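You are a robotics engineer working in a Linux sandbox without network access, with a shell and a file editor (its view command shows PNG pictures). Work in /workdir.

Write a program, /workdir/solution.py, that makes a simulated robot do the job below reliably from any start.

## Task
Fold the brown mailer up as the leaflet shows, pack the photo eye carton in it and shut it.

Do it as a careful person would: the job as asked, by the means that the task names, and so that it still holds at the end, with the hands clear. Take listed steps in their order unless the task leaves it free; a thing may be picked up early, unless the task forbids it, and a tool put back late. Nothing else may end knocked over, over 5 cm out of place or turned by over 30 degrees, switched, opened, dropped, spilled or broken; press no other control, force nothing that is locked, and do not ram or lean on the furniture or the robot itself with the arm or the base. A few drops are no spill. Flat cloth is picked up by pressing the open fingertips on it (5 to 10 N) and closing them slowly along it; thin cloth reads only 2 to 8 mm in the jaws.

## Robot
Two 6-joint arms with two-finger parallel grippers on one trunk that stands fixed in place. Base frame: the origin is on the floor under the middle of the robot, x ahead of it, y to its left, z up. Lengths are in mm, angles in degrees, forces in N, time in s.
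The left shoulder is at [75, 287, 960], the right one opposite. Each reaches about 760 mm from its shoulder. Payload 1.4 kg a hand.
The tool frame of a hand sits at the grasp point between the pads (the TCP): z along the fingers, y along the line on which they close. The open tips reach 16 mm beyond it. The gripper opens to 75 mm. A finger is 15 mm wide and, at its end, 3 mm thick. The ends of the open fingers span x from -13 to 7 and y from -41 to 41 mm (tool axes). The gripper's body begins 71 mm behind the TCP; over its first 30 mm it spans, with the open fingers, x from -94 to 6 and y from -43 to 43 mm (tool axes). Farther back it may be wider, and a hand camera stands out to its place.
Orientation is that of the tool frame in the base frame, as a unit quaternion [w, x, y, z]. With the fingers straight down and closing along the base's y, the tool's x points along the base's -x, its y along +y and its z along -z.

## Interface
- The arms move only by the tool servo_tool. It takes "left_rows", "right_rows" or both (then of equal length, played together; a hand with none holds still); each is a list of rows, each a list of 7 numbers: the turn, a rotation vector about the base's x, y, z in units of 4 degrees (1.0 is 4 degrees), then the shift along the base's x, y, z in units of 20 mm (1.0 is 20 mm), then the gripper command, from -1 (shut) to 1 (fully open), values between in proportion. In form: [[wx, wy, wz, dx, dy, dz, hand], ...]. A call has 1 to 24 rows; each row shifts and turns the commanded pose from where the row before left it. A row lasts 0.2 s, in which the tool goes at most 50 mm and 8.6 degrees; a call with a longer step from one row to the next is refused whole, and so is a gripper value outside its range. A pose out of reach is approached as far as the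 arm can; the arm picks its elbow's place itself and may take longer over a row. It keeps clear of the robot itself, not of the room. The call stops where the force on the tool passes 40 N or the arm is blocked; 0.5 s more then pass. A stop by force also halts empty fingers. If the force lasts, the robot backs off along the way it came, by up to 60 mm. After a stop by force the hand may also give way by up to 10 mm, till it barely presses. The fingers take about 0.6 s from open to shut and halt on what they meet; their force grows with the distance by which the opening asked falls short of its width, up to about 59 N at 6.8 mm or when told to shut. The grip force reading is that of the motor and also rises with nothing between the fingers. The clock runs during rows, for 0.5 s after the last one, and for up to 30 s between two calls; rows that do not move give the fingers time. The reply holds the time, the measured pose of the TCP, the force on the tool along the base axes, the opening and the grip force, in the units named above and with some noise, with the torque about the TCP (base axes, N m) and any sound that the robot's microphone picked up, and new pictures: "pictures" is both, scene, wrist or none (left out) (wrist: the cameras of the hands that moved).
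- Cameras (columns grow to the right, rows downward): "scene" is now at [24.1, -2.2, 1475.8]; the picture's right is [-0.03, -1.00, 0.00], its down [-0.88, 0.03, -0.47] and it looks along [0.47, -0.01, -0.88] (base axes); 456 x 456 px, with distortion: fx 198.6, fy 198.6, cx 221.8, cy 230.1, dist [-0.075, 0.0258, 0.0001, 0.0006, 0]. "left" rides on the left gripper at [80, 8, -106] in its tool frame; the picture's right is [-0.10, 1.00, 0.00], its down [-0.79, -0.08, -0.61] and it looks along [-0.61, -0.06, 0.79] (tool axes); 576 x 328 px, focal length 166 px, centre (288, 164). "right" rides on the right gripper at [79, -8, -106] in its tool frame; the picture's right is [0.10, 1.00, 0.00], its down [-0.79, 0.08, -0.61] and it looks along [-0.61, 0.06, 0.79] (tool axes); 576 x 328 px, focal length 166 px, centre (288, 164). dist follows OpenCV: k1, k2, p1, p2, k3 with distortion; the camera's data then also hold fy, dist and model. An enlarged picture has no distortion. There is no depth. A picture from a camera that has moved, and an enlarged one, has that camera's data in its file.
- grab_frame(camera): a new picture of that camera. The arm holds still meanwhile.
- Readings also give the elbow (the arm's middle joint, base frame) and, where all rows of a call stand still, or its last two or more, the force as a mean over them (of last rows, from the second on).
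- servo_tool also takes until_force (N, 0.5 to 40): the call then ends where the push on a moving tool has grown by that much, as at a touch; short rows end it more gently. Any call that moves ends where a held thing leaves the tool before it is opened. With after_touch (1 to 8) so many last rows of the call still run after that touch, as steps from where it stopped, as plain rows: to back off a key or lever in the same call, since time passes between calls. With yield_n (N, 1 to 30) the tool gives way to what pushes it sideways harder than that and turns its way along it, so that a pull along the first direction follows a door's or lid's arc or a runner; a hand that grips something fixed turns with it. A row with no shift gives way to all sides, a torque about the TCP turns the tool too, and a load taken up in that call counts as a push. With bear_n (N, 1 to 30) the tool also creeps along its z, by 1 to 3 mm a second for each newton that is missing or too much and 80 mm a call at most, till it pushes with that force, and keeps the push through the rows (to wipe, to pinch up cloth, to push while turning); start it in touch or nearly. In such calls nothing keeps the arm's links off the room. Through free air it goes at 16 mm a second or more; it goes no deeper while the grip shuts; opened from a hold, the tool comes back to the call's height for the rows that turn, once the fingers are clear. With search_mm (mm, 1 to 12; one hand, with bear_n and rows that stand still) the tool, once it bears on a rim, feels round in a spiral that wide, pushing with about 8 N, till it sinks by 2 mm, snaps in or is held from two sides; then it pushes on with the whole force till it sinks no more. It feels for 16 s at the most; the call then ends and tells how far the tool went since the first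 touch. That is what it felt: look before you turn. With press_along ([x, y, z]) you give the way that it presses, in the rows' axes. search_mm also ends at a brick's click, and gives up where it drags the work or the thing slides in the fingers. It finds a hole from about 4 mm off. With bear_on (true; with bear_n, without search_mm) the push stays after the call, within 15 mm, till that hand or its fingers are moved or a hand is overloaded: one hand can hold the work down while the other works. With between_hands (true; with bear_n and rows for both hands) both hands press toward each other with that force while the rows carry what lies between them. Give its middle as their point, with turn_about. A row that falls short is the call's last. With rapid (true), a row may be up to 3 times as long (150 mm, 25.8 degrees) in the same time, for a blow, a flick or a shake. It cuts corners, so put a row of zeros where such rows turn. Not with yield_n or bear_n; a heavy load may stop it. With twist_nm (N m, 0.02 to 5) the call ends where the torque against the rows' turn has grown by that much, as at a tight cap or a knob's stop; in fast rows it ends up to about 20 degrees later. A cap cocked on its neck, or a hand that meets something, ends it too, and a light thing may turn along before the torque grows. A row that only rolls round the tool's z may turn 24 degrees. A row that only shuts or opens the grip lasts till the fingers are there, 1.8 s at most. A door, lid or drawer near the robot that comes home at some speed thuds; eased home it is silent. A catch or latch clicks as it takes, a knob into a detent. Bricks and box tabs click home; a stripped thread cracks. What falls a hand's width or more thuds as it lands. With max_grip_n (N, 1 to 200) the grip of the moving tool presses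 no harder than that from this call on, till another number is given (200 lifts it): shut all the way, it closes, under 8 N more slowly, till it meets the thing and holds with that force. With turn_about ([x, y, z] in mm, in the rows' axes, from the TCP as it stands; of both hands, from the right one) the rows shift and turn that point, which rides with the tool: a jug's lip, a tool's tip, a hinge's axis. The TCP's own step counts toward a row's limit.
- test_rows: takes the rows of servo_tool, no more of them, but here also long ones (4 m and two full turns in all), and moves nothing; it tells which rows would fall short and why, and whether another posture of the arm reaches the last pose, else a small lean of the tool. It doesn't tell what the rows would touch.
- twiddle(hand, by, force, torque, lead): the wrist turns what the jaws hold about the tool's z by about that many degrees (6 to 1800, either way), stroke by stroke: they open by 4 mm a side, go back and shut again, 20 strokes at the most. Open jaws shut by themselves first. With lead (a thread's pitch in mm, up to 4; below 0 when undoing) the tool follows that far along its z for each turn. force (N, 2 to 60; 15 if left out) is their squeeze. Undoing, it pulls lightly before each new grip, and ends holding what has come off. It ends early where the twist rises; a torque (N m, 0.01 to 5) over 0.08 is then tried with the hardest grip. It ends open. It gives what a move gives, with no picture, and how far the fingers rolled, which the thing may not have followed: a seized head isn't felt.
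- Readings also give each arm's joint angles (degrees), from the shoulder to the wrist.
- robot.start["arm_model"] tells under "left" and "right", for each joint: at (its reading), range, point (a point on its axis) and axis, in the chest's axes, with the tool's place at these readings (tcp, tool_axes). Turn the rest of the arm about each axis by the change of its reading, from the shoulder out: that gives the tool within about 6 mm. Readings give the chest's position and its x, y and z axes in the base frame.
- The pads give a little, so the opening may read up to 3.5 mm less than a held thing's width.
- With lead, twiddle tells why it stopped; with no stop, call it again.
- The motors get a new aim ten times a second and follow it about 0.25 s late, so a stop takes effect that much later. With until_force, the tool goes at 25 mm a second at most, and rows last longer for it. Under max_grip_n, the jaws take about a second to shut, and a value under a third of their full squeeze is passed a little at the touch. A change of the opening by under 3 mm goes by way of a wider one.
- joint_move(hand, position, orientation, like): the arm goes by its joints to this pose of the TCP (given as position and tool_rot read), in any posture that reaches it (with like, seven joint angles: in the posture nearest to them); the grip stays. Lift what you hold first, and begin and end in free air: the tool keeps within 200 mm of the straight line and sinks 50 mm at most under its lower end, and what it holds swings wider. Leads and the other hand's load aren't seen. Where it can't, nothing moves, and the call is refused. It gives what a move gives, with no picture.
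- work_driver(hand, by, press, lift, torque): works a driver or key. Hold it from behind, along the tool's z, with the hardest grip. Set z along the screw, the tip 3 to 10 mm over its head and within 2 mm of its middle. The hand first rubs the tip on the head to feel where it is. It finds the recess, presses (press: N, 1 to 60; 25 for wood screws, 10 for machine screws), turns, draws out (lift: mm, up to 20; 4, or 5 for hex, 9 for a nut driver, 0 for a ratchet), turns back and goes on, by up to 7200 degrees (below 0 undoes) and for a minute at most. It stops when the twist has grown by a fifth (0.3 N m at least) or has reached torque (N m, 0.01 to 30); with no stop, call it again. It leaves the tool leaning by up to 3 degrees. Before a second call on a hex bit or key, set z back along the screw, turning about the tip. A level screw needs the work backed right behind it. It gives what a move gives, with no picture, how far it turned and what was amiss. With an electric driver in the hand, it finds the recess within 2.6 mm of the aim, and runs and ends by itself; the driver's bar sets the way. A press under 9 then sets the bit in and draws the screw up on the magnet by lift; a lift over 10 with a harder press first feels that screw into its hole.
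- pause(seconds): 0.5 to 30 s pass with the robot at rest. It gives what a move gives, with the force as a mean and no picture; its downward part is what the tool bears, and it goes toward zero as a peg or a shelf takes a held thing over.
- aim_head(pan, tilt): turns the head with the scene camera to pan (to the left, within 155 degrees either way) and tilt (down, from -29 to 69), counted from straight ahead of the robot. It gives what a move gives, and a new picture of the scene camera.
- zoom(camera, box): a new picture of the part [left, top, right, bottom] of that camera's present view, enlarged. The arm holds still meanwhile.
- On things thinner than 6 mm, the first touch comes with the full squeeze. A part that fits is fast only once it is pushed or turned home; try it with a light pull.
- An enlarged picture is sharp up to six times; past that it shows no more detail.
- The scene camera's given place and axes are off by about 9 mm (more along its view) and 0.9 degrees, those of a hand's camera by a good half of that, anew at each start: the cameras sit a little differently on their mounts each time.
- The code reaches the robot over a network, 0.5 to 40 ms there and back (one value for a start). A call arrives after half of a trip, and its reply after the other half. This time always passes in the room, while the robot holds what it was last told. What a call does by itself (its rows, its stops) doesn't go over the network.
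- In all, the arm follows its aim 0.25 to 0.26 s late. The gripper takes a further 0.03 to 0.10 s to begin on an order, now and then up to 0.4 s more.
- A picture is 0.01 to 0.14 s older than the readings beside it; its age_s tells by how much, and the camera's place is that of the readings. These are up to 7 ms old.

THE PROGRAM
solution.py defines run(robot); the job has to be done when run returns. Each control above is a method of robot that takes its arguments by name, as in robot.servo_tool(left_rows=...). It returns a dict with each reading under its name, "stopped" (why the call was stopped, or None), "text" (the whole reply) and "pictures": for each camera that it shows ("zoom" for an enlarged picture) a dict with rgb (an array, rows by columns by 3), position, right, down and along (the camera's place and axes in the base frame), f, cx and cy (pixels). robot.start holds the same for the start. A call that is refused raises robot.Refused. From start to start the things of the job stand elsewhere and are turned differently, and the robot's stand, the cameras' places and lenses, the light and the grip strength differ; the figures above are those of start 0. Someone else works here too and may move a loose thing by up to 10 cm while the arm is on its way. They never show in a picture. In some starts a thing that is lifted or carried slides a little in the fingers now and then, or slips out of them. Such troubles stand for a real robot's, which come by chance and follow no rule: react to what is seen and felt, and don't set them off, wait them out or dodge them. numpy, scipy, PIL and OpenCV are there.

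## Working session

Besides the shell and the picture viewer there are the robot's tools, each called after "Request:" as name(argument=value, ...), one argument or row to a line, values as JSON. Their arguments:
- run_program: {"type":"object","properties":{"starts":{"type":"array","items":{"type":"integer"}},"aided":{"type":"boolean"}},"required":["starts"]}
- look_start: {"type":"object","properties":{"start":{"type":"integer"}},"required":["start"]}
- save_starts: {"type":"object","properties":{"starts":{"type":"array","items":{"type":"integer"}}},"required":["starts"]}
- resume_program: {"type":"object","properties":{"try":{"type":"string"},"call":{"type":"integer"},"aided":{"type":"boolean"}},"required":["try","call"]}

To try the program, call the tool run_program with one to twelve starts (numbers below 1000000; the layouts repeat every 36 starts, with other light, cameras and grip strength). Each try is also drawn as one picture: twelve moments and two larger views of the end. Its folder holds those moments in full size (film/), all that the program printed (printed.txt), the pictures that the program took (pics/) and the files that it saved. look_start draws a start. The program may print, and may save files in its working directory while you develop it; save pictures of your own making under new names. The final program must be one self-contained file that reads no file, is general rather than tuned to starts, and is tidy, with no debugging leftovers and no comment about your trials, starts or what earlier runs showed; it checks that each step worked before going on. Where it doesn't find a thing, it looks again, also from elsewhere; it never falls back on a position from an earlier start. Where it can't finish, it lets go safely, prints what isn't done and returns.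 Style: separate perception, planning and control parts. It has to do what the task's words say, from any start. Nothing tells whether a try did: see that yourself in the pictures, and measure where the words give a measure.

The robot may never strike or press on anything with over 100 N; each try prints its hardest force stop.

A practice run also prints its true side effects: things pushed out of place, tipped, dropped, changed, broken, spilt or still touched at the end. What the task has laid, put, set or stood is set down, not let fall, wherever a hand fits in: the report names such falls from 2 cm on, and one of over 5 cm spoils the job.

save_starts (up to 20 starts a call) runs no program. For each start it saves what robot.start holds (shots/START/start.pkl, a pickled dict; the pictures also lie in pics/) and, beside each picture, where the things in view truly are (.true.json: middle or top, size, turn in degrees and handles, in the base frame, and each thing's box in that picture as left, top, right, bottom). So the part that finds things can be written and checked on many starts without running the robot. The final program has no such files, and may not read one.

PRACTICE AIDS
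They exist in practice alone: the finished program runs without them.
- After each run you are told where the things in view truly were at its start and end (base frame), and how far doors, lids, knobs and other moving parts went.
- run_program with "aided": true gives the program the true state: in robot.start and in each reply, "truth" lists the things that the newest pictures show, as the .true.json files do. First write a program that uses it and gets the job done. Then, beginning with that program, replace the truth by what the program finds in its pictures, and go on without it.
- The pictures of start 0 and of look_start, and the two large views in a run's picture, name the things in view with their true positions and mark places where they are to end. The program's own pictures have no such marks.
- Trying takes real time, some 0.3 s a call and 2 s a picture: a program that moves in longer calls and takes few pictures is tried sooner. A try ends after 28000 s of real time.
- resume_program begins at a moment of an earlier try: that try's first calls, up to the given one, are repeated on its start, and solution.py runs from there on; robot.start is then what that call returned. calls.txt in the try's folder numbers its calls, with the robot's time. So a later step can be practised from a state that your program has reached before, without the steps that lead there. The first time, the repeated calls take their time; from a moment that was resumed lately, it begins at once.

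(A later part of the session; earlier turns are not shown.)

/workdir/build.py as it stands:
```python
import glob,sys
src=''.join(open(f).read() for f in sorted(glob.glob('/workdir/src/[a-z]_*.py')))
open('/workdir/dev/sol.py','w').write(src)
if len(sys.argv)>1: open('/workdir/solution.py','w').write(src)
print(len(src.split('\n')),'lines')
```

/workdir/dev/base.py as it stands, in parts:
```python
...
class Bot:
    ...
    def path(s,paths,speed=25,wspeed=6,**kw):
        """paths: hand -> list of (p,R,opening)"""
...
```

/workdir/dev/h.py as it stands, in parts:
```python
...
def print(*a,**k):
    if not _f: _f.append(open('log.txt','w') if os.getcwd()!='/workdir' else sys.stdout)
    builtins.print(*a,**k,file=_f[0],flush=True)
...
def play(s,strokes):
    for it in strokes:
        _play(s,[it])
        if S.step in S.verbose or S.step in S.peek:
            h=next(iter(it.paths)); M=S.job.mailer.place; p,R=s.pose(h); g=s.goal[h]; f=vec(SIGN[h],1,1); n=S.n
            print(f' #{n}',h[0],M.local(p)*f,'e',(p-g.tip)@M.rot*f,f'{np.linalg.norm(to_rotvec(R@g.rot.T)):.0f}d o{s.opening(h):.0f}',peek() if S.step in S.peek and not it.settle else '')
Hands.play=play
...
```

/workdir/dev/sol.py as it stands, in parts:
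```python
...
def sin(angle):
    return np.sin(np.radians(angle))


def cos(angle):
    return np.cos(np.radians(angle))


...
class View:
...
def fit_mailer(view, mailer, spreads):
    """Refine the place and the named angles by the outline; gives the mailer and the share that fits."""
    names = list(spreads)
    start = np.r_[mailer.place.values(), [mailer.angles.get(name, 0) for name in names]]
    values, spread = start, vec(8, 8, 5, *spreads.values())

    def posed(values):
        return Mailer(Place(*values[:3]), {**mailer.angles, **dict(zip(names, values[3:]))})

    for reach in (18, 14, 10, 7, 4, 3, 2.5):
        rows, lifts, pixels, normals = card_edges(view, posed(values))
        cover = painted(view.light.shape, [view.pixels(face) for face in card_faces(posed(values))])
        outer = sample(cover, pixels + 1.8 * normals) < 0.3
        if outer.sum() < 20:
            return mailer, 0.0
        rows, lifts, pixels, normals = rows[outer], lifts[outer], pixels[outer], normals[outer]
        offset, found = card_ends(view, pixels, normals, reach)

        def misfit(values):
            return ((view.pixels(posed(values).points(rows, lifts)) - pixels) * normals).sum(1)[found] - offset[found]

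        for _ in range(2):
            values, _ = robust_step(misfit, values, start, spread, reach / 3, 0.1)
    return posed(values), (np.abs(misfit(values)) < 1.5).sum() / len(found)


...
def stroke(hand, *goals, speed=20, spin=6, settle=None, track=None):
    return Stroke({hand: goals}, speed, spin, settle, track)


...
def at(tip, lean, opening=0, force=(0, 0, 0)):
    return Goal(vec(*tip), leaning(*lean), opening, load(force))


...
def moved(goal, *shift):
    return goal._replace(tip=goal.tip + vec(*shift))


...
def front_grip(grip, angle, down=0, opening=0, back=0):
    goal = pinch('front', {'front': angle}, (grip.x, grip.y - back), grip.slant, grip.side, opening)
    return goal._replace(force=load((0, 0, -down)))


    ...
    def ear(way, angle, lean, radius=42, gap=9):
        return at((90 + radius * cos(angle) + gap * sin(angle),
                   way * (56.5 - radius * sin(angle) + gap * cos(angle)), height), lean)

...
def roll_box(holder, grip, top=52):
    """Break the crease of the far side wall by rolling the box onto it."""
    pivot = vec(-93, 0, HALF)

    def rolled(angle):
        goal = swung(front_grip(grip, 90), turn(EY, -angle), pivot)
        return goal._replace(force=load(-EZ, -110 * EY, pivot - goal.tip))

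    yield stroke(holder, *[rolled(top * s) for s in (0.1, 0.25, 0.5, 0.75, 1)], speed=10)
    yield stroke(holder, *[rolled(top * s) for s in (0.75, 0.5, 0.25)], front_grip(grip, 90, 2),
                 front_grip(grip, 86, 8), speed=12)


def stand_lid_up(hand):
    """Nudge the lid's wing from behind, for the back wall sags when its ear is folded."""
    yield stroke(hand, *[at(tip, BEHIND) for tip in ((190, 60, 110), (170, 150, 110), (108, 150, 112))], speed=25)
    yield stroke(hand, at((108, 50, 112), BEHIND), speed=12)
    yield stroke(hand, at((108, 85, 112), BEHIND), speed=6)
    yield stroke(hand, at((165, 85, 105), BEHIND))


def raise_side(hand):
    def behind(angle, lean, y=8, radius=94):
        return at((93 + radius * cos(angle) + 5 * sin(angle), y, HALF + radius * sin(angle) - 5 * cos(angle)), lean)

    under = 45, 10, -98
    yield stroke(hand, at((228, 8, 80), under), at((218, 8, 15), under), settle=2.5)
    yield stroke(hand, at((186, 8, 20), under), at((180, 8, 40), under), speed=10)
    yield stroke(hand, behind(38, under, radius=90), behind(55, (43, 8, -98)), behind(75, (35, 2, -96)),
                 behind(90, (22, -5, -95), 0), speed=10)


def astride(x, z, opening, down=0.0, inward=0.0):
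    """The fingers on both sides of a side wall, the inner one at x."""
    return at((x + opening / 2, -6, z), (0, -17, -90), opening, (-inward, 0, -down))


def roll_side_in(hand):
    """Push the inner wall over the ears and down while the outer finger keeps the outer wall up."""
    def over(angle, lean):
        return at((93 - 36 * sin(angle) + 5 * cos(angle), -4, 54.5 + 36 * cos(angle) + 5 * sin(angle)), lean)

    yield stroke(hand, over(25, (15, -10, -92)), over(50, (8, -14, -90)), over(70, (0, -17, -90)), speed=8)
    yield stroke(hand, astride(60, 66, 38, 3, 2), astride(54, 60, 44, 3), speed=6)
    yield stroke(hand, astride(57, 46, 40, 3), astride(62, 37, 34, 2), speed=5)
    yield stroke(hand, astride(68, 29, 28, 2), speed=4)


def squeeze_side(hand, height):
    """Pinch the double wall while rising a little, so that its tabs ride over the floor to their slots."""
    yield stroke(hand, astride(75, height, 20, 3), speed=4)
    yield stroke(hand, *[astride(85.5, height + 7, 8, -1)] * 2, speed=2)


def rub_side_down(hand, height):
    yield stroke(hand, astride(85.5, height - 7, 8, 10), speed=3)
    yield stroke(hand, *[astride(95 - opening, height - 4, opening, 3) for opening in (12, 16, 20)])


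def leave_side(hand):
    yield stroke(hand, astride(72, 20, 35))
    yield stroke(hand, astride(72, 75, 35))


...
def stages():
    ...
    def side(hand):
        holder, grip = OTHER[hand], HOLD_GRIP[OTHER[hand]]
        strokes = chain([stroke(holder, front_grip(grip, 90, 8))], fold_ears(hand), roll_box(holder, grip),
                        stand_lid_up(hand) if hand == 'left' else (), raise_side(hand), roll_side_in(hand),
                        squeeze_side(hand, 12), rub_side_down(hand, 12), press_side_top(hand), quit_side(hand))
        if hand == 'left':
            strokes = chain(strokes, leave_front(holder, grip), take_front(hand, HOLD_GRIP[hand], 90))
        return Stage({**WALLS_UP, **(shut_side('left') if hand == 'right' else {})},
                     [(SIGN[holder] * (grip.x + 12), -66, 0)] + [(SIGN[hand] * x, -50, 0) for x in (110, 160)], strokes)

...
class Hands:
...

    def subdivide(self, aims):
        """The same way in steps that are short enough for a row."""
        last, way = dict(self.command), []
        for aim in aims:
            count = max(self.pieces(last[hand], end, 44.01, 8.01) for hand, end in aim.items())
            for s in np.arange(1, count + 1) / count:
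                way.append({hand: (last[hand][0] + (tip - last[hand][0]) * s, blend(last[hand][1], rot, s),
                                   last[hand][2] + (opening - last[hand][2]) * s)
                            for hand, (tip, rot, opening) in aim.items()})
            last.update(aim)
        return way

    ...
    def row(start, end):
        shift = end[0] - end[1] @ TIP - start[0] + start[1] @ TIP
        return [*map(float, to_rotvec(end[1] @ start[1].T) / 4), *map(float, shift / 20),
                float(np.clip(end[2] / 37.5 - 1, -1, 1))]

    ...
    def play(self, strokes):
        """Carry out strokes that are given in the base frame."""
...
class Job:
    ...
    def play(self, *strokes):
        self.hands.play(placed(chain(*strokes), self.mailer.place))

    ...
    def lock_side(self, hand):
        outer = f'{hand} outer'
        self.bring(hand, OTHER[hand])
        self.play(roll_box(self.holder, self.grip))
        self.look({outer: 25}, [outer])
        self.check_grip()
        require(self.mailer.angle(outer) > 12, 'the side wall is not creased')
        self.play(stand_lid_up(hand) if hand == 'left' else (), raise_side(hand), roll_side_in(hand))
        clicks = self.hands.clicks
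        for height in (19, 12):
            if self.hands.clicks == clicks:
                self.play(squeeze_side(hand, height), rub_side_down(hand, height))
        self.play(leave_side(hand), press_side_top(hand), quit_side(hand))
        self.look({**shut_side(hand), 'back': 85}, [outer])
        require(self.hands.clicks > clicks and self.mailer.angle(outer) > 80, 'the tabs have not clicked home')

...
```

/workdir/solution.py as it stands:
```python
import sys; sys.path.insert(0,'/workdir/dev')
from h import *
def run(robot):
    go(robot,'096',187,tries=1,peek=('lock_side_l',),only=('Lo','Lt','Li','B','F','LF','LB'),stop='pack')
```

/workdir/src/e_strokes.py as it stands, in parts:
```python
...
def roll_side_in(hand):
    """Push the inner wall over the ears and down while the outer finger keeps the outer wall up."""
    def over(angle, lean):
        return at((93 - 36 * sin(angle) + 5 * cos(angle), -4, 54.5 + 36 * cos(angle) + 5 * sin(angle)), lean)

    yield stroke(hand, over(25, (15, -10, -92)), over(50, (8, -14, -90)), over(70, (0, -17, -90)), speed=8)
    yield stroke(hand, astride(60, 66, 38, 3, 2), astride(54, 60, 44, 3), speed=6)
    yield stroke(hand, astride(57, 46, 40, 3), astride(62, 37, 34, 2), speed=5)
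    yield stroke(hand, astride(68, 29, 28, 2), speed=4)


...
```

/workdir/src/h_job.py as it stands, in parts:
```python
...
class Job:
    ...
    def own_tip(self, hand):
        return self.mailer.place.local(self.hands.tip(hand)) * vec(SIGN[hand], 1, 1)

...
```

```bash
cd /workdir && cat $(ls -d runs/*|tail -1)/log.txt | sed 's/ dM.*//'
```

```text
== #187 lock_side_l t1
 #188 r [-19.  -55.5 138.2] e [-3.6  1.  -1.7] 1d o2 F=89 B=72
 #190 r [ 65.8 -62.2  26.1] e [ 1.9 -4.   0.5] 2d o2 F=87 B=72 LF=79
#193 look lock_side 0.44 0.47 err[-1.7 -0.6]-0.1 mv[ 5. -2.]-1 B83/72 Lo21/? RF-20/-4
 #194 l [109.6 146.5 110.9] e [ 1.6 -3.5 -1.1] 1d o0 F=87 B=72 LF=79 LB=75
 #196 l [108.7  56.  112.4] e [0.7 6.  0.4] 1d o0 Lo=14 F=89 LF=79 LB=74
 #198 l [110.7  86.1 108.8] e [ 2.7  1.1 -3.2] 1d o0 F=87 B=85 LB=74
 #200 l [165.6  87.3 102.6] e [ 0.6  2.3 -2.4] 1d o0 Lo=15 F=87 B=85 LB=74
 #204 l [218.7   7.9  14.7] e [ 0.7 -0.1 -0.3] 0d o0 
 #205 l [180.2  10.9  40.8] e [0.2 2.9 0.8] 0d o0 Lo=29 Lt=2 F=87 B=85 LF=79 LB=74
 #207 l [98.3 -0.2 96.3] e [ 0.3 -0.2  0.8] 1d o0 Lo=85 Lt=5 Li=4 F=87 LF=89 LB=88
 #209 l [69.8 -5.1 73.7] e [ 8.9 -1.1  2.2] 2d o0 Lo=90 Lt=46 Li=12 F=87 B=78 LF=90 LB=93
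 #211 l [76.2 -5.  63. ] e [0.2 1.  3. ] 0d o44 Lo=90 Lt=68 Li=16 F=86 B=79 LF=90 LB=96
 #213 l [77.8 -4.6 40.7] e [-1.2  1.4  3.7] 0d o34 Lo=90 Lt=71 Li=56 F=86 B=80 LF=90 LB=96
 #215 l [81.2 -4.3 33.9] e [-0.8  1.7  4.9] 0d o28 Lo=90 Lt=70 Li=74 F=86 B=81 LF=90 LB=94
 #217 l [85.2 -4.2 20.9] e [0.2 1.8 1.9] 1d o20 Lo=90 Lt=68 Li=97 F=86 B=81 LF=90 LB=92
 #219 l [92.3 -4.9 19.3] e [ 2.8  1.1 -6.7] 1d o9 Lo=90 Lt=68 Li=112 F=87 B=82 LF=90 LB=90
 #221 l [92.1 -7.6 15.2] e [ 2.6 -1.6  3.2] 1d o9 Lo=90 Lt=68 Li=112 F=86 B=83 LF=90 LB=90
 #223 l [88.3 -8.5  8.3] e [ 3.3 -2.5 -6.7] 1d o20 Lo=89 Lt=64 Li=105 F=86 B=83 LF=89 LB=89
 #225 l [88.3 -7.8  8.2] e [ 3.3 -1.8 -3.8] 1d o20 Lo=89 Lt=64 Li=105 F=86 B=83 LF=89 LB=89
 #227 l [94.8 -6.1 11.8] e [ 5.3 -0.1 -7.2] 1d o9 Lo=90 Lt=65 Li=115 F=86 B=83 LF=90 LB=90
 #229 l [95.2 -7.2  6.6] e [ 5.7 -1.2  1.6] 1d o9 Lo=90 Lt=65 Li=115 F=86 B=83 LF=90 LB=90
 #231 l [91.4 -7.9  4.9] e [ 6.4 -1.9 -3.1] 1d o20 Lo=89 Lt=63 Li=108 F=86 B=83 LF=89 LB=89
 #233 l [89.6 -7.1 18.2] e [ 0.1 -1.1 -1.8] 1d o35 Lo=88 Lt=56 Li=100 F=86 B=83 LF=89 LB=89
 #235 l [86.1 -3.9 76.2] e [-3.4  2.1  1.2] 1d o35 Lo=52 Lt=37 Li=67 F=86 B=82 LF=84 LB=80
 #241 l [89.6 -6.2 67.5] e [ 1.6 -0.2 -0.5] 0d o0 
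 #242 l [88.2 -4.8 61.3] e [0.2 1.2 4.3] 0d o0 Lo=49 Lt=42 Li=76 F=86 B=81 LF=83 LB=80
 #244 l [85.5 -5.8 59.2] e [-2.5  0.2  3.2] 1d o0 Lo=53 Lt=39 Li=79 F=86 B=81 LF=84 LB=86
 #246 l [89.1 -7.  76.5] e [ 1.1 -1.   1.5] 0d o0 Lo=51 Lt=37 Li=66 F=86 B=81 LF=84 LB=80
 #248 l [204.3  -6.9 125.1] e [4.3 3.1 0.1] 2d o20 Lo=51 Lt=37 Li=66 F=86 B=81 LF=84
#250 look lock_side 0.59 err[-0.8 -0.2]-0.4 mv[-3. -0.]1 B82/81 LF90/84 LB90/? Lo50/51 Lt89/37 Li90/66 RF-20/-4
Trouble in the step "lock the side wall on the left": the tabs have not clicked home.
GAVE UP lock the side wall on the left Lo=51 Lt=37 Li=66 Ri=-0 LF=79 LB=79 Ro=0 Rt=0 F=80 B=81 lid=1 Lw=1 RF=-4 RB=-12 flap=-0 Rw=1
calls 254 real 140s cpu 4s sim 373s
```

```bash
cd /workdir && python3 - <<'E'
p='src/e_strokes.py'; s=open(p).read()
a=s.index("def stand_lid_up"); b=s.index("def raise_side")
s=s[:a]+s[b:]
s=s.replace('''                 behind(90, (22, -5, -95), 0), speed=10)


def astride(x, z, opening, down=0.0, inward=0.0):
    """The fingers on both sides of a side wall, the inner one at x."""
    return at((x + opening / 2, -6, z), (0, -17, -90), opening, (-inward, 0, -down))
''','''                 behind(90, (22, -5, -95), 0), speed=10)


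def stand_lid_up(hand):
    """One finger keeps the side wall up while the other pulls the lid forward, which lowers the back ear."""
    def spread(x, y, lean, opening=75):
        goal = at((x, y, 95), lean, opening)
        return moved(goal, *(-goal.rot[:, 1] * opening / 2))

    way = [spread(98, 30, (26, 0, -90), 20), spread(101, 40, (32, 0, -60)), spread(104, 40, (36, 0, -30)),
           spread(106, 36, (38, 0, -5))]
    yield stroke(hand, *way, speed=15)
    yield stroke(hand, spread(106, -23, (38, 0, -5)), speed=10)
    yield stroke(hand, *[moved(goal, 0, -18, 0) for goal in way[::-1]], spread(98, 0, (22, -5, -95), 0), speed=15)


def astride(x, z, opening, down=0.0, inward=0.0, tilt=0):
    """The fingers on both sides of a side wall, the inner one at x."""
    return at((x + opening / 2, -6, z), (tilt, -17, -90), opening, (-inward, 0, -down))
''')
a=s.index("def squeeze_side"); b=s.index("def leave_side")
s=s[:a]+'''def squeeze_side(hand, height):
    """Pinch the foot of the double wall while rising, so that its tabs ride over the floor to their slots."""
    yield stroke(hand, astride(77, height, 20, 3, tilt=-4), speed=4)
    yield stroke(hand, astride(85, height + 4, 12, -1, tilt=-5), *[astride(91, height + 7, 0, -1, tilt=-5)] * 4)


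def rub_side_down(hand):
    yield stroke(hand, astride(91, 7, 0, 12, tilt=-5), speed=3)
    yield stroke(hand, astride(77, 12, 20, 1, tilt=-4))


'''+s[b:]
s=s.replace("""                 front_grip(grip, 86, 8), speed=12)""","""                 front_grip(grip, 87, 8), speed=12)""")
open(p,'w').write(s)
p='src/f_places.py'; s=open(p).read()
s=s.replace("rub_side_down(hand, 12)","rub_side_down(hand)").replace("stand_lid_up(hand) if hand == 'left' else (), raise_side(hand),","raise_side(hand), stand_lid_up(hand),")
open(p,'w').write(s)
p='src/h_job.py'; s=open(p).read()
s=s.replace("stand_lid_up(hand) if hand == 'left' else (), raise_side(hand),","raise_side(hand), stand_lid_up(hand),")
s=s.replace('''        for height in (19, 12):
            if self.hands.clicks == clicks:
                self.play(squeeze_side(hand, height), rub_side_down(hand, height))
''','''        self.hands.limit_grip(hand, 8)
        for height in (16, 10):
            if self.hands.clicks == clicks:
                self.play(squeeze_side(hand, height), rub_side_down(hand))
        self.hands.limit_grip(hand, 200)
''')
open(p,'w').write(s)
p='src/g_ctl.py'; s=open(p).read()
s=s.replace('''    def subdivide(self, aims):''','''    def limit_grip(self, hand, force):
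        rows = {hand + '_rows': [self.row(self.command[hand], self.command[hand])]}
        self.reply = self.robot.servo_tool(**rows, max_grip_n=force, pictures='none')

    def subdivide(self, aims):''')
open(p,'w').write(s)
E
python3 build.py; python3 - <<'E'
import sys; sys.path.insert(0,'/workdir/dev')
from sol import *
np.set_printoptions(precision=1,suppress=True)
for it in stand_lid_up('right'):
    for g in it.paths['right']: print(g.tip,g.rot[:,1],g.tip+g.rot[:,1]*g.opening/2,g.tip-g.rot[:,1]*g.opening/2)
E
sed -i "s/o{s.opening(h):.0f}'/o{s.opening(h):.1f} g{s.reply[h+\"_grasp_force\"]:.0f}'/" dev/h.py; python3 dev/why.py left,right 14 6 11
```

```text
2106 lines
[107.   30.   90.6] [-0.9 -0.   0.4] [98. 30. 95.] [116.   30.   86.2]
[128.5  58.7  77.8] [-0.7 -0.5  0.5] [101.  40.  95.] [156.1  77.5  60.6]
[119.2  72.5  84. ] [-0.4 -0.9  0.3] [104.  40.  95.] [134.3 105.   73. ]
[108.6  73.4  93. ] [-0.1 -1.   0.1] [106.  36.  95.] [111.2 110.7  91. ]
[108.6  14.4  93. ] [-0.1 -1.   0.1] [106. -23.  95.] [111.2  51.7  91. ]
[108.6  55.4  93. ] [-0.1 -1.   0.1] [106.  18.  95.] [111.2  92.7  91. ]
[119.2  54.5  84. ] [-0.4 -0.9  0.3] [104.  22.  95.] [134.3  87.   73. ]
[128.5  40.7  77.8] [-0.7 -0.5  0.5] [101.  22.  95.] [156.1  59.5  60.6]
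[107.   12.   90.6] [-0.9 -0.   0.4] [98. 12. 95.] [116.   12.   86.2]
[98.  0. 95.] [-0.9  0.1  0.4] [98.  0. 95.] [98.  0. 95.]
14 d153 left [410. -59. -70.] e92 1.4
     r[-18. -56. 139.]o0 j4 1.4 | r[ 92. -57.  92.]o24 j6 1.5 | r[ 62. -58.  27.]o0 j6 1.9 | r[ 62. -56.  27.]o0 j6 1.9 | r[ 62. -56.  27.]o0 j6 1.9
14 d153 right [362. 152. -94.] e209 2.0
     l[-26. -56. 128.]o0 j4 2.0 | r[88. -6. 56.]o0 stand 2.3 | l[ 48. -56.  27.]o0 j6 2.4 | l[ 48. -56.  27.]o0 j6 2.4 | l[ 48. -58.  27.]o0 j6 2.4
6 d259 left [434.  42. -52.] e76 0.8
     r[-18. -56. 139.]o0 j4 0.8 | r[ 92. -57.  92.]o24 j6 0.8 | r[ 62. -58.  27.]o0 j6 1.1 | r[ 62. -56.  27.]o0 j6 1.2 | r[ 62. -56.  27.]o0 j6 1.2
6 d259 right [398. 178. -88.] e147 1.0
     r[61. -4. 72.]o0 far 1.0 | r[133. 105.  25.]o0 far 1.2 | r[170. 105.  40.]o0 far 1.8 | l[-26. -56. 128.]o0 j4 1.8 | r[76. -6. 60.]o44 far 1.8
11 d91 left [374. -90. -78.] e113 1.6
     r[-18. -56. 139.]o0 j4 1.6 | r[ 92. -57.  92.]o24 j6 1.8 | l[200. -10. 125.]o20 stand 2.0 | l[88. -6. 56.]o0 stand 2.4 | r[ 62. -56.  27.]o0 j6 2.4
11 d91 right [ 374.  132. -102.] e269 2.0
     l[ 48. -58.  27.]o0 j6 2.0 | l[ 48. -56.  27.]o0 j6 2.0 | l[ 48. -56.  27.]o0 j6 2.0 | l[-26. -56. 128.]o0 j4 2.0 | r[200. -10. 125.]o20 stand 2.2
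```

Request:
resume_program(
  try="runs/096_start14",
  call=187,
  aided=true,
)

```text
start 14: the program ran to its end; ended at 377 s after 66 calls; force stops 0; side effects: none; picture: runs/099_start14/film.png
truly, at the start (base frame, mm): brown mailer middle [382.0, 86.0, 731.0], turned -81.0 degrees; photo eye carton middle [549.0, -175.0, 743.0], turned 117.0 degrees; brown mailer inside top [386.0, 86.0, 733.0], turned -81.0 degrees; brown mailer left front ear middle [283.0, 185.0, 731.0], turned to -0.0 degrees (shut 90.0, open 0.0); brown mailer front wall middle [301.0, 72.0, 731.0], turned to 0.0 degrees (shut 90.0, open 0.0); brown mailer left outer wall middle [363.0, 204.0, 731.0], turned to -0.0 degrees (shut 90.0, open 0.0); brown mailer left wall top middle [358.0, 233.0, 731.0], turned to 0.0 degrees (shut 90.0, open 0.0); brown mailer left inner wall middle [353.0, 262.0, 731.0], turned to 0.0 degrees (shut 90.0, open 0.0); brown mailer left back ear middle [444.0, 212.0, 731.0], turned to 0.0 degrees (shut 90.0, open 0.0); brown mailer back wall middle [465.0, 99.0, 731.0], turned to -0.0 degrees (shut 90.0, open 0.0); brown mailer right front ear middle [321.0, -41.0, 731.0], turned to -0.0 degrees (shut 90.0, open 0.0); brown mailer right outer wall middle [402.0, -33.0, 731.0], turned to -0.0 degrees (shut 90.0, open 0.0); brown mailer left lid wing middle [529.0, 212.0, 731.0], turned to 0.0 degrees (shut 90.0, open 0.0); brown mailer right wall top middle [407.0, -62.0, 731.0], turned to 0.0 degrees (shut 90.0, open 0.0); brown mailer right back ear middle [482.0, -14.0, 731.0], turned to 0.0 degrees (shut 90.0, open 0.0); brown mailer lid middle [545.0, 112.0, 731.0], turned to -0.0 degrees (shut 90.0, open 0.0)
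truly, at the end (base frame, mm): brown mailer middle [386.0, -45.0, 731.0], turned -71.0 degrees; photo eye carton middle [557.0, -186.0, 743.0], turned 119.0 degrees; brown mailer inside top [389.0, -43.0, 733.0], turned -71.0 degrees; brown mailer right front ear middle [365.0, -173.0, 756.0], turned to -3.6 degrees (shut 90.0, open 0.0); brown mailer right inner wall middle [445.0, -214.0, 732.0], turned to -0.0 degrees (shut 90.0, open 0.0); brown mailer right wall top middle [435.0, -186.0, 732.0], turned to 0.2 degrees (shut 90.0, open 0.0); leaflet middle [595.0, 368.0, 863.0], turned -39.0 degrees; brown mailer right outer wall middle [425.0, -158.0, 732.0], turned to 0.4 degrees (shut 90.0, open 0.0); brown mailer right lid wing middle [486.0, -117.0, 840.0], turned to 1.1 degrees (shut 90.0, open 0.0); brown mailer front wall middle [328.0, -65.0, 757.0], turned to 80.2 degrees (shut 90.0, open 0.0); brown mailer right back ear middle [484.0, -131.0, 756.0], turned to -11.9 degrees (shut 90.0, open 0.0); brown mailer left wall top middle [339.0, 89.0, 758.0], turned to 55.9 degrees (shut 90.0, open 0.0); brown mailer left inner wall middle [342.0, 78.0, 785.0], turned to 35.0 degrees (shut 90.0, open 0.0)
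truly, parts that move: brown mailer left front ear turns from 90 (shut) to 0 (open) degrees: -0 at the start, -0 to 90.1 on the way, 78.9 at the end; brown mailer front wall turns from 90 (shut) to 0 (open) degrees: 0 at the start, 0 to 90 on the way, 80.2 at the end; brown mailer left outer wall turns from 90 (shut) to 0 (open) degrees: -0 at the start, -0.2 to 90.5 on the way, 26.2 at the end; brown mailer left wall top turns from 90 (shut) to 0 (open) degrees: 0 at the start, 0 to 97.4 on the way, 55.9 at the end; brown mailer left inner wall turns from 90 (shut) to 0 (open) degrees: 0 at the start, 0 to 62.8 on the way, 35 at the end; brown mailer left back ear turns from 90 (shut) to 0 (open) degrees: 0 at the start, 0 to 90.9 on the way, 75.5 at the end; brown mailer back wall turns from 90 (shut) to 0 (open) degrees: -0 at the start, -0 to 85.7 on the way, 83 at the end; brown mailer right front ear turns from 90 (shut) to 0 (open) degrees: -0 at the start, -3.7 to -0 on the way, -3.6 at the end
```

```bash
cd /workdir && cat $(ls -d runs/*|tail -1)/log.txt | sed 's/ dM.*//'
```

```text
== #187 lock_side_l t0
 #188 r [-18.4 -55.7 138.3] e [-3.   0.8 -1.7] 1d o2.4 g53 F=89 B=72 LF=86
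 #190 r [ 65.6 -60.8  26.1] e [ 1.7 -3.   0.5] 2d o2.4 g53 F=88 B=72 LF=79
#193 look lock_side 0.43 0.48 err[-1.6 -0.2]-0.1 mv[ 5. -2.]-1 B83/72 Lo20/? RF-20/-4
 #195 l [219.    9.3  13.6] e [ 1.   1.3 -1.4] 0d o0.0 g41 
 #196 l [181.5   7.6  38.5] e [ 1.5 -0.4 -1.5] 0d o0.0 g40 Lo=27 Lt=3 Li=2 F=88 B=72 LF=79 LB=75
 #198 l [97.7 -0.5 96.7] e [-0.3 -0.5  1.2] 1d o0.0 g41 Lo=85 Lt=5 Li=4 F=88 LF=89 LB=88
 #200 l [112.3  72.4  90. ] e [ 3.7 -1.  -2.9] 1d o74.9 g0 Lo=81 Lt=4 Li=4 F=88 LF=89 LB=86
 #202 l [113.1  17.3  91.9] e [ 4.6  3.  -1.1] 1d o74.9 g0 Lo=81 Lt=4 Li=4 F=88 LF=89 LB=89
 #204 l [100.7   0.1  94.4] e [ 2.7  0.1 -0.6] 1d o0.2 g40 Lo=85 Lt=3 Li=3 F=88 LF=89 LB=88
 #206 l [69.2 -5.6 73.2] e [ 8.4 -1.6  1.7] 2d o0.2 g41 Lo=90 Lt=47 Li=12 F=88 B=81 LF=90 LB=90
 #208 l [76.7 -5.7 60.3] e [0.7 0.3 0.3] 0d o44.9 g0 Lo=90 Lt=67 Li=22 F=88 B=82 LF=90 LB=91
 #210 l [78.  -5.2 39.5] e [-1.   0.8  2.5] 0d o34.0 g1 Lo=90 Lt=89 Li=36 F=88 B=84 LF=90 LB=91
 #212 l [80.7 -4.8 32.2] e [-1.3  1.2  3.2] 0d o28.4 g1 Lo=90 Lt=96 Li=46 F=88 B=85 LF=90 LB=90
 #215 l [84.1 -5.5 25.7] e [-2.9  0.5  9.7] 1d o21.8 g10 Lo=90 Lt=97 Li=60 F=88 B=86 LF=90 LB=90
 #217 l [83.3 -5.8 26.7] e [-7.7  0.2  3.7] 2d o21.8 g10 Lo=90 Lt=97 Li=60 F=88 B=86 LF=90 LB=90
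 #219 l [84.4 -5.8 22.5] e [-6.6  0.2 15.5] 2d o22.6 g12 Lo=90 Lt=97 Li=61 F=88 B=86 LF=90 LB=90
 #221 l [83.2 -4.8 24.3] e [-3.8  1.2 12.3] 1d o22.9 g10 Lo=90 Lt=97 Li=61 F=88 B=86 LF=90 LB=90
 #223 l [83.4 -5.3 23.4] e [-3.6  0.7 13.4] 1d o22.9 g10 Lo=90 Lt=97 Li=61 F=88 B=86 LF=90 LB=90
 #225 l [83.4 -4.7 24.4] e [-7.6  1.3  7.4] 2d o22.9 g10 Lo=90 Lt=96 Li=62 F=88 B=86 LF=90 LB=90
 #227 l [84.5 -5.1 22. ] e [-6.5  0.9 15. ] 2d o22.5 g10 Lo=90 Lt=96 Li=62 F=87 B=86 LF=90 LB=90
 #229 l [83.5 -4.  24.2] e [-3.5  2.  12.2] 1d o22.5 g10 Lo=90 Lt=96 Li=62 F=87 B=86 LF=90 LB=90
 #232 l [80.7 -4.7 21.5] e [-8.8  1.3  1.5] 2d o35.5 g0 Lo=88 Lt=92 Li=55 F=87 B=85 LF=89 LB=89
 #234 l [86.5 -5.4 75.7] e [-3.   0.6  0.7] 1d o35.2 g0 Lo=55 Lt=59 Li=36 F=87 B=84 LF=85 LB=83
 #240 l [114.5  -8.4  66.5] e [26.5 -2.4 -1.5] 6d o3.4 g53 
 #241 l [121.1  -9.   55.3] e [33.1 -3.  -1.7] 7d o3.4 g53 Lo=6 Lt=78 Li=35 F=87 B=84 LF=79 LB=76
 #243 l [124.8  -9.7  48.8] e [36.8 -3.7 -7.2] 8d o2.6 g53 Lt=74 Li=43 F=87 B=84 LF=79 LB=76
 #245 l [121.7  -8.2  71.1] e [33.7 -2.2 -3.9] 7d o2.5 g52 Lo=22 Lt=64 Li=29 F=87 B=84 LF=79 LB=76
 #247 l [201.9  -6.8 124.4] e [ 1.9  3.2 -0.6] 1d o19.6 g0 Lo=26 Lt=56 Li=35 F=87 B=84 LF=79
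#249 look lock_side 0.65 err[-1.  -0.2]-0.5 mv[1. 1.]1 B84/84 LF90/79 LB90/? Lo23/26 Lt91/56 Li90/35 RF-20/-4
Trouble in the step "lock the side wall on the left": the tabs have not clicked home.
GAVE UP lock the side wall on the left Lo=26 Lt=56 Li=35 Ri=-0 LF=79 LB=76 Ro=0 Rt=0 F=80 B=83 lid=-1 Lw=-0 RF=-4 RB=-12 flap=-0 Rw=1
calls 253 real 127s cpu 4s sim 377s
```

```bash
cd /workdir && python3 - <<'E'
p='src/e_strokes.py'; s=open(p).read()
a=s.index("    way = [spread(98, 30"); b=s.index("def astride")
s=s[:a]+'''    way = [spread(97, 30, (26, 0, -90), 20), spread(98, 40, (32, 0, -60)), spread(100, 40, (36, 0, -30)),
           spread(101, 36, (38, 0, -5))]
    yield stroke(hand, *way, speed=15)
    yield stroke(hand, spread(101, -38, (38, 0, -5)), speed=10)
    yield stroke(hand, *[moved(goal, 0, -18, 0) for goal in way[::-1]], spread(97, 0, (22, -5, -95), 0), speed=15)


'''+s[b:]
a=s.index("    yield stroke(hand, astride(60, 66, 38"); b=s.index("def leave_side")
s=s[:a]+'''    yield stroke(hand, astride(56, 68, 42, 2, 2), astride(47, 58, 50, 2), speed=6)
    yield stroke(hand, astride(48, 42, 49, 2), astride(56, 28, 41, 1.5, tilt=-2), speed=5)
    yield stroke(hand, astride(65, 20, 33, 1, tilt=-4), speed=4)


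def squeeze_side(hand, height):
    """Pinch the foot of the double wall while rising, so that its tabs ride over the floor to their slots."""
    rows = (72, 1, 26), (79, 3, 19), (85.5, 5, 13), (88, 5, 8), (88, 5, 8)
    yield stroke(hand, *[astride(x, height + rise, opening, -1, tilt=-5) for x, rise, opening in rows], speed=2)


def rub_side_down(hand):
    yield stroke(hand, astride(88, 8, 8, 12, tilt=-5), speed=3)
    yield stroke(hand, astride(79, 12, 19, 1, tilt=-5))


'''+s[b:]
open(p,'w').write(s)
p='src/h_job.py'; s=open(p).read()
s=s.replace('''        for height in (16, 10):
            if self.hands.clicks == clicks:
                self.play(squeeze_side(hand, height), rub_side_down(hand))
''','''        for _ in range(2):
            if self.hands.clicks == clicks:
                self.play(squeeze_side(hand, self.own_tip(hand)[2]), rub_side_down(hand))
''')
open(p,'w').write(s)
E
python3 build.py
```

```text
2106 lines
```

Request:
resume_program(
  try="runs/096_start14",
  call=187,
  aided=true,
)

```text
start 14: the program ran to its end; ended at 378 s after 60 calls; force stops 0; side effects: none; picture: runs/100_start14/film.png
truly, at the start (base frame, mm): brown mailer middle [382.0, 86.0, 731.0], turned -81.0 degrees; photo eye carton middle [549.0, -175.0, 743.0], turned 117.0 degrees; brown mailer inside top [386.0, 86.0, 733.0], turned -81.0 degrees; brown mailer left front ear middle [283.0, 185.0, 731.0], turned to -0.0 degrees (shut 90.0, open 0.0); brown mailer front wall middle [301.0, 72.0, 731.0], turned to 0.0 degrees (shut 90.0, open 0.0); brown mailer left outer wall middle [363.0, 204.0, 731.0], turned to -0.0 degrees (shut 90.0, open 0.0); brown mailer left wall top middle [358.0, 233.0, 731.0], turned to 0.0 degrees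 (shut 90.0, open 0.0); brown mailer left inner wall middle [353.0, 262.0, 731.0], turned to 0.0 degrees (shut 90.0, open 0.0); brown mailer left back ear middle [444.0, 212.0, 731.0], turned to 0.0 degrees (shut 90.0, open 0.0); brown mailer back wall middle [465.0, 99.0, 731.0], turned to -0.0 degrees (shut 90.0, open 0.0); brown mailer right front ear middle [321.0, -41.0, 731.0], turned to -0.0 degrees (shut 90.0, open 0.0); brown mailer right outer wall middle [402.0, -33.0, 731.0], turned to -0.0 degrees (shut 90.0, open 0.0); brown mailer left lid wing middle [529.0, 212.0, 731.0], turned to 0.0 degrees (shut 90.0, open 0.0); brown mailer right wall top middle [407.0, -62.0, 731.0], turned to 0.0 degrees (shut 90.0, open 0.0); brown mailer right back ear middle [482.0, -14.0, 731.0], turned to 0.0 degrees (shut 90.0, open 0.0); brown mailer lid middle [545.0, 112.0, 731.0], turned to -0.0 degrees (shut 90.0, open 0.0)
truly, at the end (base frame, mm): brown mailer middle [384.0, -44.0, 731.0], turned -71.0 degrees; photo eye carton middle [557.0, -186.0, 743.0], turned 119.0 degrees; brown mailer inside top [388.0, -42.0, 733.0], turned -71.0 degrees; brown mailer right front ear middle [363.0, -172.0, 756.0], turned to -3.6 degrees (shut 90.0, open 0.0); brown mailer right inner wall middle [444.0, -213.0, 732.0], turned to -0.0 degrees (shut 90.0, open 0.0); brown mailer right wall top middle [434.0, -185.0, 732.0], turned to 0.2 degrees (shut 90.0, open 0.0); leaflet middle [595.0, 368.0, 863.0], turned -39.0 degrees; brown mailer right outer wall middle [424.0, -157.0, 732.0], turned to 0.4 degrees (shut 90.0, open 0.0); brown mailer right lid wing middle [485.0, -115.0, 840.0], turned to 1.1 degrees (shut 90.0, open 0.0); brown mailer front wall middle [326.0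, -64.0, 757.0], turned to 80.2 degrees (shut 90.0, open 0.0); brown mailer right back ear middle [483.0, -130.0, 756.0], turned to -11.9 degrees (shut 90.0, open 0.0); brown mailer left wall top middle [341.0, 77.0, 775.0], turned to 49.5 degrees (shut 90.0, open 0.0)
truly, parts that move: brown mailer left front ear turns from 90 (shut) to 0 (open) degrees: -0 at the start, -0 to 92.4 on the way, 78.9 at the end; brown mailer front wall turns from 90 (shut) to 0 (open) degrees: 0 at the start, 0 to 92.4 on the way, 80.2 at the end; brown mailer left outer wall turns from 90 (shut) to 0 (open) degrees: -0 at the start, -0 to 90.5 on the way, 49 at the end; brown mailer left wall top turns from 90 (shut) to 0 (open) degrees: 0 at the start, 0 to 91.1 on the way, 49.5 at the end; brown mailer left inner wall turns from 90 (shut) to 0 (open) degrees: 0 at the start, 0 to 95.2 on the way, 52.9 at the end; brown mailer left back ear turns from 90 (shut) to 0 (open) degrees: 0 at the start, 0 to 91.2 on the way, 79.7 at the end; brown mailer back wall turns from 90 (shut) to 0 (open) degrees: -0 at the start, -0 to 84.4 on the way, 82.1 at the end; brown mailer right front ear turns from 90 (shut) to 0 (open) degrees: -0 at the start, -3.7 to -0 on the way, -3.6 at the end
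```

```bash
cd /workdir && cat $(ls -d runs/*|tail -1)/log.txt | sed 's/ dM.*//' | tail -n +7
```

```text
 #198 l [97.7 -0.6 96.8] e [-0.3 -0.6  1.3] 1d o0.0 g40 Lo=85 Lt=5 Li=4 F=88 LF=89 LB=88
 #200 l [108.3  71.9  89.3] e [ 4.7 -1.4 -3.7] 2d o74.9 g0 Lo=84 Lt=4 Li=3 F=88 LF=89 LB=87
 #202 l [109.1   8.1  92.8] e [ 5.5  8.8 -0.2] 2d o75.0 g0 Lo=84 Lt=4 Li=3 F=92 LF=89 LB=89
 #204 l [100.4  -0.2  94.8] e [ 3.4 -0.2 -0.2] 1d o0.4 g37 Lo=85 Lt=3 Li=3 F=88 LF=89 LB=88
 #206 l [69.4 -6.3 73.7] e [ 8.5 -2.3  2.2] 2d o0.4 g37 Lo=90 Lt=46 Li=12 F=88 B=81 LF=90 LB=90
 #208 l [77.5 -6.3 57.5] e [ 5.5 -0.3 -0.5] 1d o49.5 g0 Lo=90 Lt=65 Li=30 F=87 B=82 LF=90 LB=91
 #210 l [74.5 -5.3 29. ] e [-2.   0.7  1. ] 1d o41.2 g0 Lo=90 Lt=85 Li=48 F=87 B=84 LF=90 LB=90
 #212 l [78.7 -5.  23.3] e [-2.8  1.   3.3] 1d o32.9 g1 Lo=90 Lt=91 Li=56 F=87 B=84 LF=90 LB=90
 #215 l [86.5 -4.6 26.2] e [-5.5  1.4 -2.1] 1d o20.2 g8 Lo=90 Lt=84 Li=79 F=88 B=84 LF=90 LB=90
 #217 l [86.5 -5.5 19.7] e [-5.5  0.5 11.7] 2d o21.2 g11 Lo=90 Lt=84 Li=79 F=87 B=84 LF=90 LB=90
 #219 l [85.7 -4.9 21.7] e [-2.8  1.1  9.7] 2d o20.8 g11 Lo=90 Lt=84 Li=79 F=87 B=84 LF=90 LB=90
 #221 l [87.8 -4.4 26.4] e [-4.2  1.6 -0.3] 2d o17.3 g11 Lo=90 Lt=77 Li=90 F=88 B=84 LF=90 LB=90
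 #223 l [87.9 -4.4 16. ] e [-4.1  1.6  8. ] 1d o18.1 g10 Lo=90 Lt=75 Li=94 F=87 B=84 LF=90 LB=90
 #225 l [85.9 -5.5 10.5] e [-2.6  0.5 -1.5] 1d o21.6 g5 Lo=90 Lt=77 Li=90 F=87 B=84 LF=91 LB=91
 #228 l [83.5 -5.6 24. ] e [-6.   0.4  4. ] 1d o34.9 g0 Lo=87 Lt=70 Li=79 F=87 B=84 LF=89 LB=89
 #230 l [85.5 -4.9 76.2] e [-4.   1.1  1.2] 1d o34.9 g0 Lo=52 Lt=50 Li=53 F=87 B=83 LF=84 LB=81
 #234 l [88.1 -6.4 68. ] e [ 0.1 -0.4 -0. ] 0d o0.0 g41 
 #235 l [88.8 -6.4 60.4] e [ 0.8 -0.4  3.4] 0d o0.0 g41 Lo=48 Lt=57 Li=61 F=87 B=83 LF=84 LB=80
 #237 l [89.3 -6.9 58.4] e [ 1.3 -0.9  2.4] 0d o0.0 g40 Lo=49 Lt=55 Li=63 F=87 B=83 LF=84 LB=80
 #239 l [90.4 -6.  75.6] e [2.4 0.  0.6] 0d o0.0 g41 Lo=49 Lt=50 Li=53 F=87 B=83 LF=84 LB=81
 #241 l [206.2  -8.1 125.8] e [6.2 1.9 0.8] 2d o20.2 g0 Lo=49 Lt=50 Li=53 F=87 B=83
#243 look lock_side 0.56 err[-0.6 -0.5]-0.3 mv[-0.  0.]1 B83/83 LF90/? LB90/? Lo48/49 Lt89/50 Li90/53 RF-20/-4
Trouble in the step "lock the side wall on the left": the tabs have not clicked home.
GAVE UP lock the side wall on the left Lo=49 Lt=50 Li=53 Ri=-0 LF=79 LB=80 Ro=0 Rt=0 F=80 B=82 lid=-1 Lw=1 RF=-4 RB=-12 flap=-0 Rw=1
calls 247 real 159s cpu 4s sim 378s
```

```bash
cd /workdir && python3 - <<'E'
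p='src/e_strokes.py'; s=open(p).read()
s=s.replace("rows = (72, 1, 26), (79, 3, 19), (85.5, 5, 13), (88, 5, 8), (88, 5, 8)","rows = (72, 1, 26), (79, 2, 19), (85.5, 3, 12), (86.5, 3, 10), (86.5, 3, 10)")
s=s.replace("""    yield stroke(hand, astride(88, 8, 8, 12, tilt=-5), speed=3)
""","""    yield stroke(hand, astride(88, 8, 7, 12, tilt=-5), speed=3)
""")
s=s.replace("""    def over(angle, lean):
        return at((93 - 36 * sin(angle) + 5 * cos(angle), -4,""","""    def over(angle, lean):
        return at((93 - 36 * sin(angle) + 5 * cos(angle), -14,""")
s=s.replace("over(25, (15, -10, -92)), over(50, (8, -14, -90))","over(25, (15, -15, -92)), over(50, (8, -17, -90))")
s=s.replace("spread(101, -38, (38, 0, -5))","spread(101, -32, (38, 0, -5))").replace("spread(97, 0, (22, -5, -95), 0)","spread(97, -10, (22, -10, -95), 0)")
open(p,'w').write(s)
p='src/h_job.py'; s=open(p).read()
s=s.replace('''        self.hands.limit_grip(hand, 8)
        for _ in range(2):
            if self.hands.clicks == clicks:
                self.play(squeeze_side(hand, self.own_tip(hand)[2]), rub_side_down(hand))
''','''        for _ in range(2):
            if self.hands.clicks == clicks:
                self.hands.limit_grip(hand, 25)
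                self.play(squeeze_side(hand, self.own_tip(hand)[2]))
                self.hands.limit_grip(hand, 5)
                self.play(rub_side_down(hand))
''')
open(p,'w').write(s)
E
python3 build.py; sed -i "s/'pack'/'tuck_ears_r'/" solution.py
```

```text
2108 lines
```

Request:
resume_program(
  try="runs/096_start14",
  call=187,
  aided=true,
)

```text
start 14: the program ran to its end; ended at 362 s after 53 calls; force stops 0; side effects: mailer front is still touched; picture: runs/101_start14/film.png
truly, at the start (base frame, mm): brown mailer middle [382.0, 86.0, 731.0], turned -81.0 degrees; photo eye carton middle [549.0, -175.0, 743.0], turned 117.0 degrees; brown mailer inside top [386.0, 86.0, 733.0], turned -81.0 degrees; brown mailer left front ear middle [283.0, 185.0, 731.0], turned to -0.0 degrees (shut 90.0, open 0.0); brown mailer front wall middle [301.0, 72.0, 731.0], turned to 0.0 degrees (shut 90.0, open 0.0); brown mailer left outer wall middle [363.0, 204.0, 731.0], turned to -0.0 degrees (shut 90.0, open 0.0); brown mailer left wall top middle [358.0, 233.0, 731.0], turned to 0.0 degrees (shut 90.0, open 0.0); brown mailer left inner wall middle [353.0, 262.0, 731.0], turned to 0.0 degrees (shut 90.0, open 0.0); brown mailer left back ear middle [444.0, 212.0, 731.0], turned to 0.0 degrees (shut 90.0, open 0.0); brown mailer back wall middle [465.0, 99.0, 731.0], turned to -0.0 degrees (shut 90.0, open 0.0); brown mailer right front ear middle [321.0, -41.0, 731.0], turned to -0.0 degrees (shut 90.0, open 0.0); brown mailer right outer wall middle [402.0, -33.0, 731.0], turned to -0.0 degrees (shut 90.0, open 0.0); brown mailer left lid wing middle [529.0, 212.0, 731.0], turned to 0.0 degrees (shut 90.0, open 0.0);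 brown mailer right wall top middle [407.0, -62.0, 731.0], turned to 0.0 degrees (shut 90.0, open 0.0); brown mailer right back ear middle [482.0, -14.0, 731.0], turned to 0.0 degrees (shut 90.0, open 0.0); brown mailer lid middle [545.0, 112.0, 731.0], turned to -0.0 degrees (shut 90.0, open 0.0)
truly, at the end (base frame, mm): brown mailer middle [383.0, -44.0, 732.0], turned -72.0 degrees; photo eye carton middle [557.0, -186.0, 743.0], turned 119.0 degrees; brown mailer inside top [387.0, -42.0, 733.0], turned -72.0 degrees; brown mailer right front ear middle [361.0, -171.0, 757.0], turned to -3.6 degrees (shut 90.0, open 0.0); brown mailer front wall middle [328.0, -61.0, 758.0], turned to 87.1 degrees (shut 90.0, open 0.0); brown mailer right outer wall middle [419.0, -158.0, 732.0], turned to 0.4 degrees (shut 90.0, open 0.0); brown mailer right wall top middle [428.0, -187.0, 732.0], turned to 0.2 degrees (shut 90.0, open 0.0); brown mailer right inner wall middle [437.0, -215.0, 732.0], turned to -0.0 degrees (shut 90.0, open 0.0); brown mailer right back ear middle [478.0, -133.0, 756.0], turned to -11.9 degrees (shut 90.0, open 0.0); brown mailer left lid wing middle [416.0, 73.0, 840.0], turned to 0.5 degrees (shut 90.0, open 0.0); brown mailer back wall middle [439.0, -26.0, 758.0], turned to 85.0 degrees (shut 90.0, open 0.0); brown mailer right lid wing middle [477.0, -120.0, 840.0], turned to 1.1 degrees (shut 90.0, open 0.0); brown mailer left wall top middle [356.0, 42.0, 785.0], turned to 80.9 degrees (shut 90.0, open 0.0); brown mailer lid middle [447.0, -23.0, 839.0], turned to -1.4 degrees (shut 90.0, open 0.0); brown mailer left outer wall middle [355.0, 45.0, 758.0], turned to 89.5 degrees (shut 90.0, open 0.0); brown mailer left front ear middle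 [324.0, 32.0, 758.0], turned to 89.5 degrees (shut 90.0, open 0.0)
truly, parts that move: brown mailer left front ear turns from 90 (shut) to 0 (open) degrees: -0 at the start, -0 to 92.5 on the way, 89.5 at the end; brown mailer front wall turns from 90 (shut) to 0 (open) degrees: 0 at the start, 0 to 91.7 on the way, 87.1 at the end; brown mailer left outer wall turns from 90 (shut) to 0 (open) degrees: -0 at the start, -0 to 90.6 on the way, 89.5 at the end; brown mailer left wall top turns from 90 (shut) to 0 (open) degrees: 0 at the start, 0 to 98.2 on the way, 80.9 at the end; brown mailer left inner wall turns from 90 (shut) to 0 (open) degrees: 0 at the start, 0 to 110 on the way, 98.2 at the end; brown mailer left back ear turns from 90 (shut) to 0 (open) degrees: 0 at the start, 0 to 93.3 on the way, 89.4 at the end; brown mailer back wall turns from 90 (shut) to 0 (open) degrees: -0 at the start, -0 to 85.9 on the way, 85 at the end; brown mailer right front ear turns from 90 (shut) to 0 (open) degrees: -0 at the start, -3.7 to -0 on the way, -3.6 at the end
```

```bash
cd /workdir && cat $(ls -d runs/*|tail -1)/log.txt | sed 's/ dM.*//' | tail -n +8
```

```text
 #201 l [108.8  71.6  90.4] e [ 5.2 -1.7 -2.6] 2d o75.2 g0 Lo=84 Lt=4 Li=3 F=88 LF=89 LB=87
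 #203 l [109.4  10.1  91.1] e [ 5.8  4.7 -1.9] 1d o75.2 g1 Lo=83 Lt=4 Li=3 F=92 LF=89 LB=89
 #205 l [101.4 -14.   95. ] e [ 4.4 -4.   0. ] 2d o0.1 g41 Lo=85 Lt=4 Li=3 F=87 LF=89 LB=88
 #207 l [ 71.8 -14.9  72.8] e [10.9 -0.9  1.3] 2d o0.1 g41 Lo=90 Lt=46 Li=12 F=87 B=81 LF=90 LB=90
 #209 l [ 73.4 -10.3  58.8] e [ 1.4 -4.3  0.8] 1d o50.3 g0 Lo=90 Lt=74 Li=17 F=87 B=82 LF=90 LB=93
 #211 l [76.  -8.1 26.7] e [-0.5 -2.1 -1.3] 1d o39.1 g1 Lo=90 Lt=93 Li=44 F=87 B=85 LF=90 LB=91
 #213 l [79.  -6.2 23.3] e [-2.5 -0.2  3.3] 1d o32.2 g1 Lo=90 Lt=98 Li=49 F=87 B=86 LF=90 LB=91
 #216 l [85.6 -5.  26. ] e [-5.9  1.   0.8] 2d o15.9 g20 Lo=91 Lt=73 Li=96 F=88 B=85 LF=92 LB=92
 #219 l [90.1 -6.1 22.2] e [-1.4 -0.1 14.2] 1d o9.7 g28 Lo=90 Lt=74 Li=106 F=87 B=85 LF=90 LB=90
   #221 ! heard: click, click
 #221 l [93.1 -7.5  6.4] e [ 4.6 -1.5 -5.6] 1d o18.5 g0 Lo=90 Lt=81 Li=98 F=87 B=85 LF=90 LB=89
 #224 l [97.9 -9.7 18.1] e [ 8.4 -3.7 -1.9] 2d o34.8 g0 Lo=90 Lt=81 Li=98 F=87 B=85 LF=90 LB=89
 #226 l [87.1 -3.3 75.9] e [-2.4  2.7  0.9] 1d o34.8 g0 Lo=90 Lt=81 Li=98 F=87 B=85 LF=90 LB=89
 #231 l [88.2 -6.4 67.2] e [ 0.2 -0.4 -0.8] 0d o0.0 g41 
 #232 l [91.7 -7.7 58. ] e [ 3.7 -1.7  1. ] 1d o0.0 g41 Lo=90 Lt=81 Li=98 F=87 B=85 LF=90 LB=89
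 #234 l [91.9 -8.7 56.2] e [ 3.9 -2.7  0.2] 1d o0.0 g41 Lo=90 Lt=81 Li=98 F=87 B=85 LF=90 LB=89
 #236 l [88.1 -5.4 75.8] e [0.1 0.6 0.8] 0d o0.0 g41 Lo=90 Lt=81 Li=98 F=87 B=85 LF=90 LB=89
 #238 l [205.3  -4.4 126.6] e [5.3 5.6 1.6] 2d o20.0 g0 Lo=90 Lt=81 F=87 B=85 LF=90
#240 look lock_side 0.63 err[-1.  -0.5]-0.2 mv[2. 1.]0 B84/85 LF90/90 LB90/? Lo89/90 RF-20/-4
== #240 halted
calls 240 real 105s cpu 4s sim 362s
```

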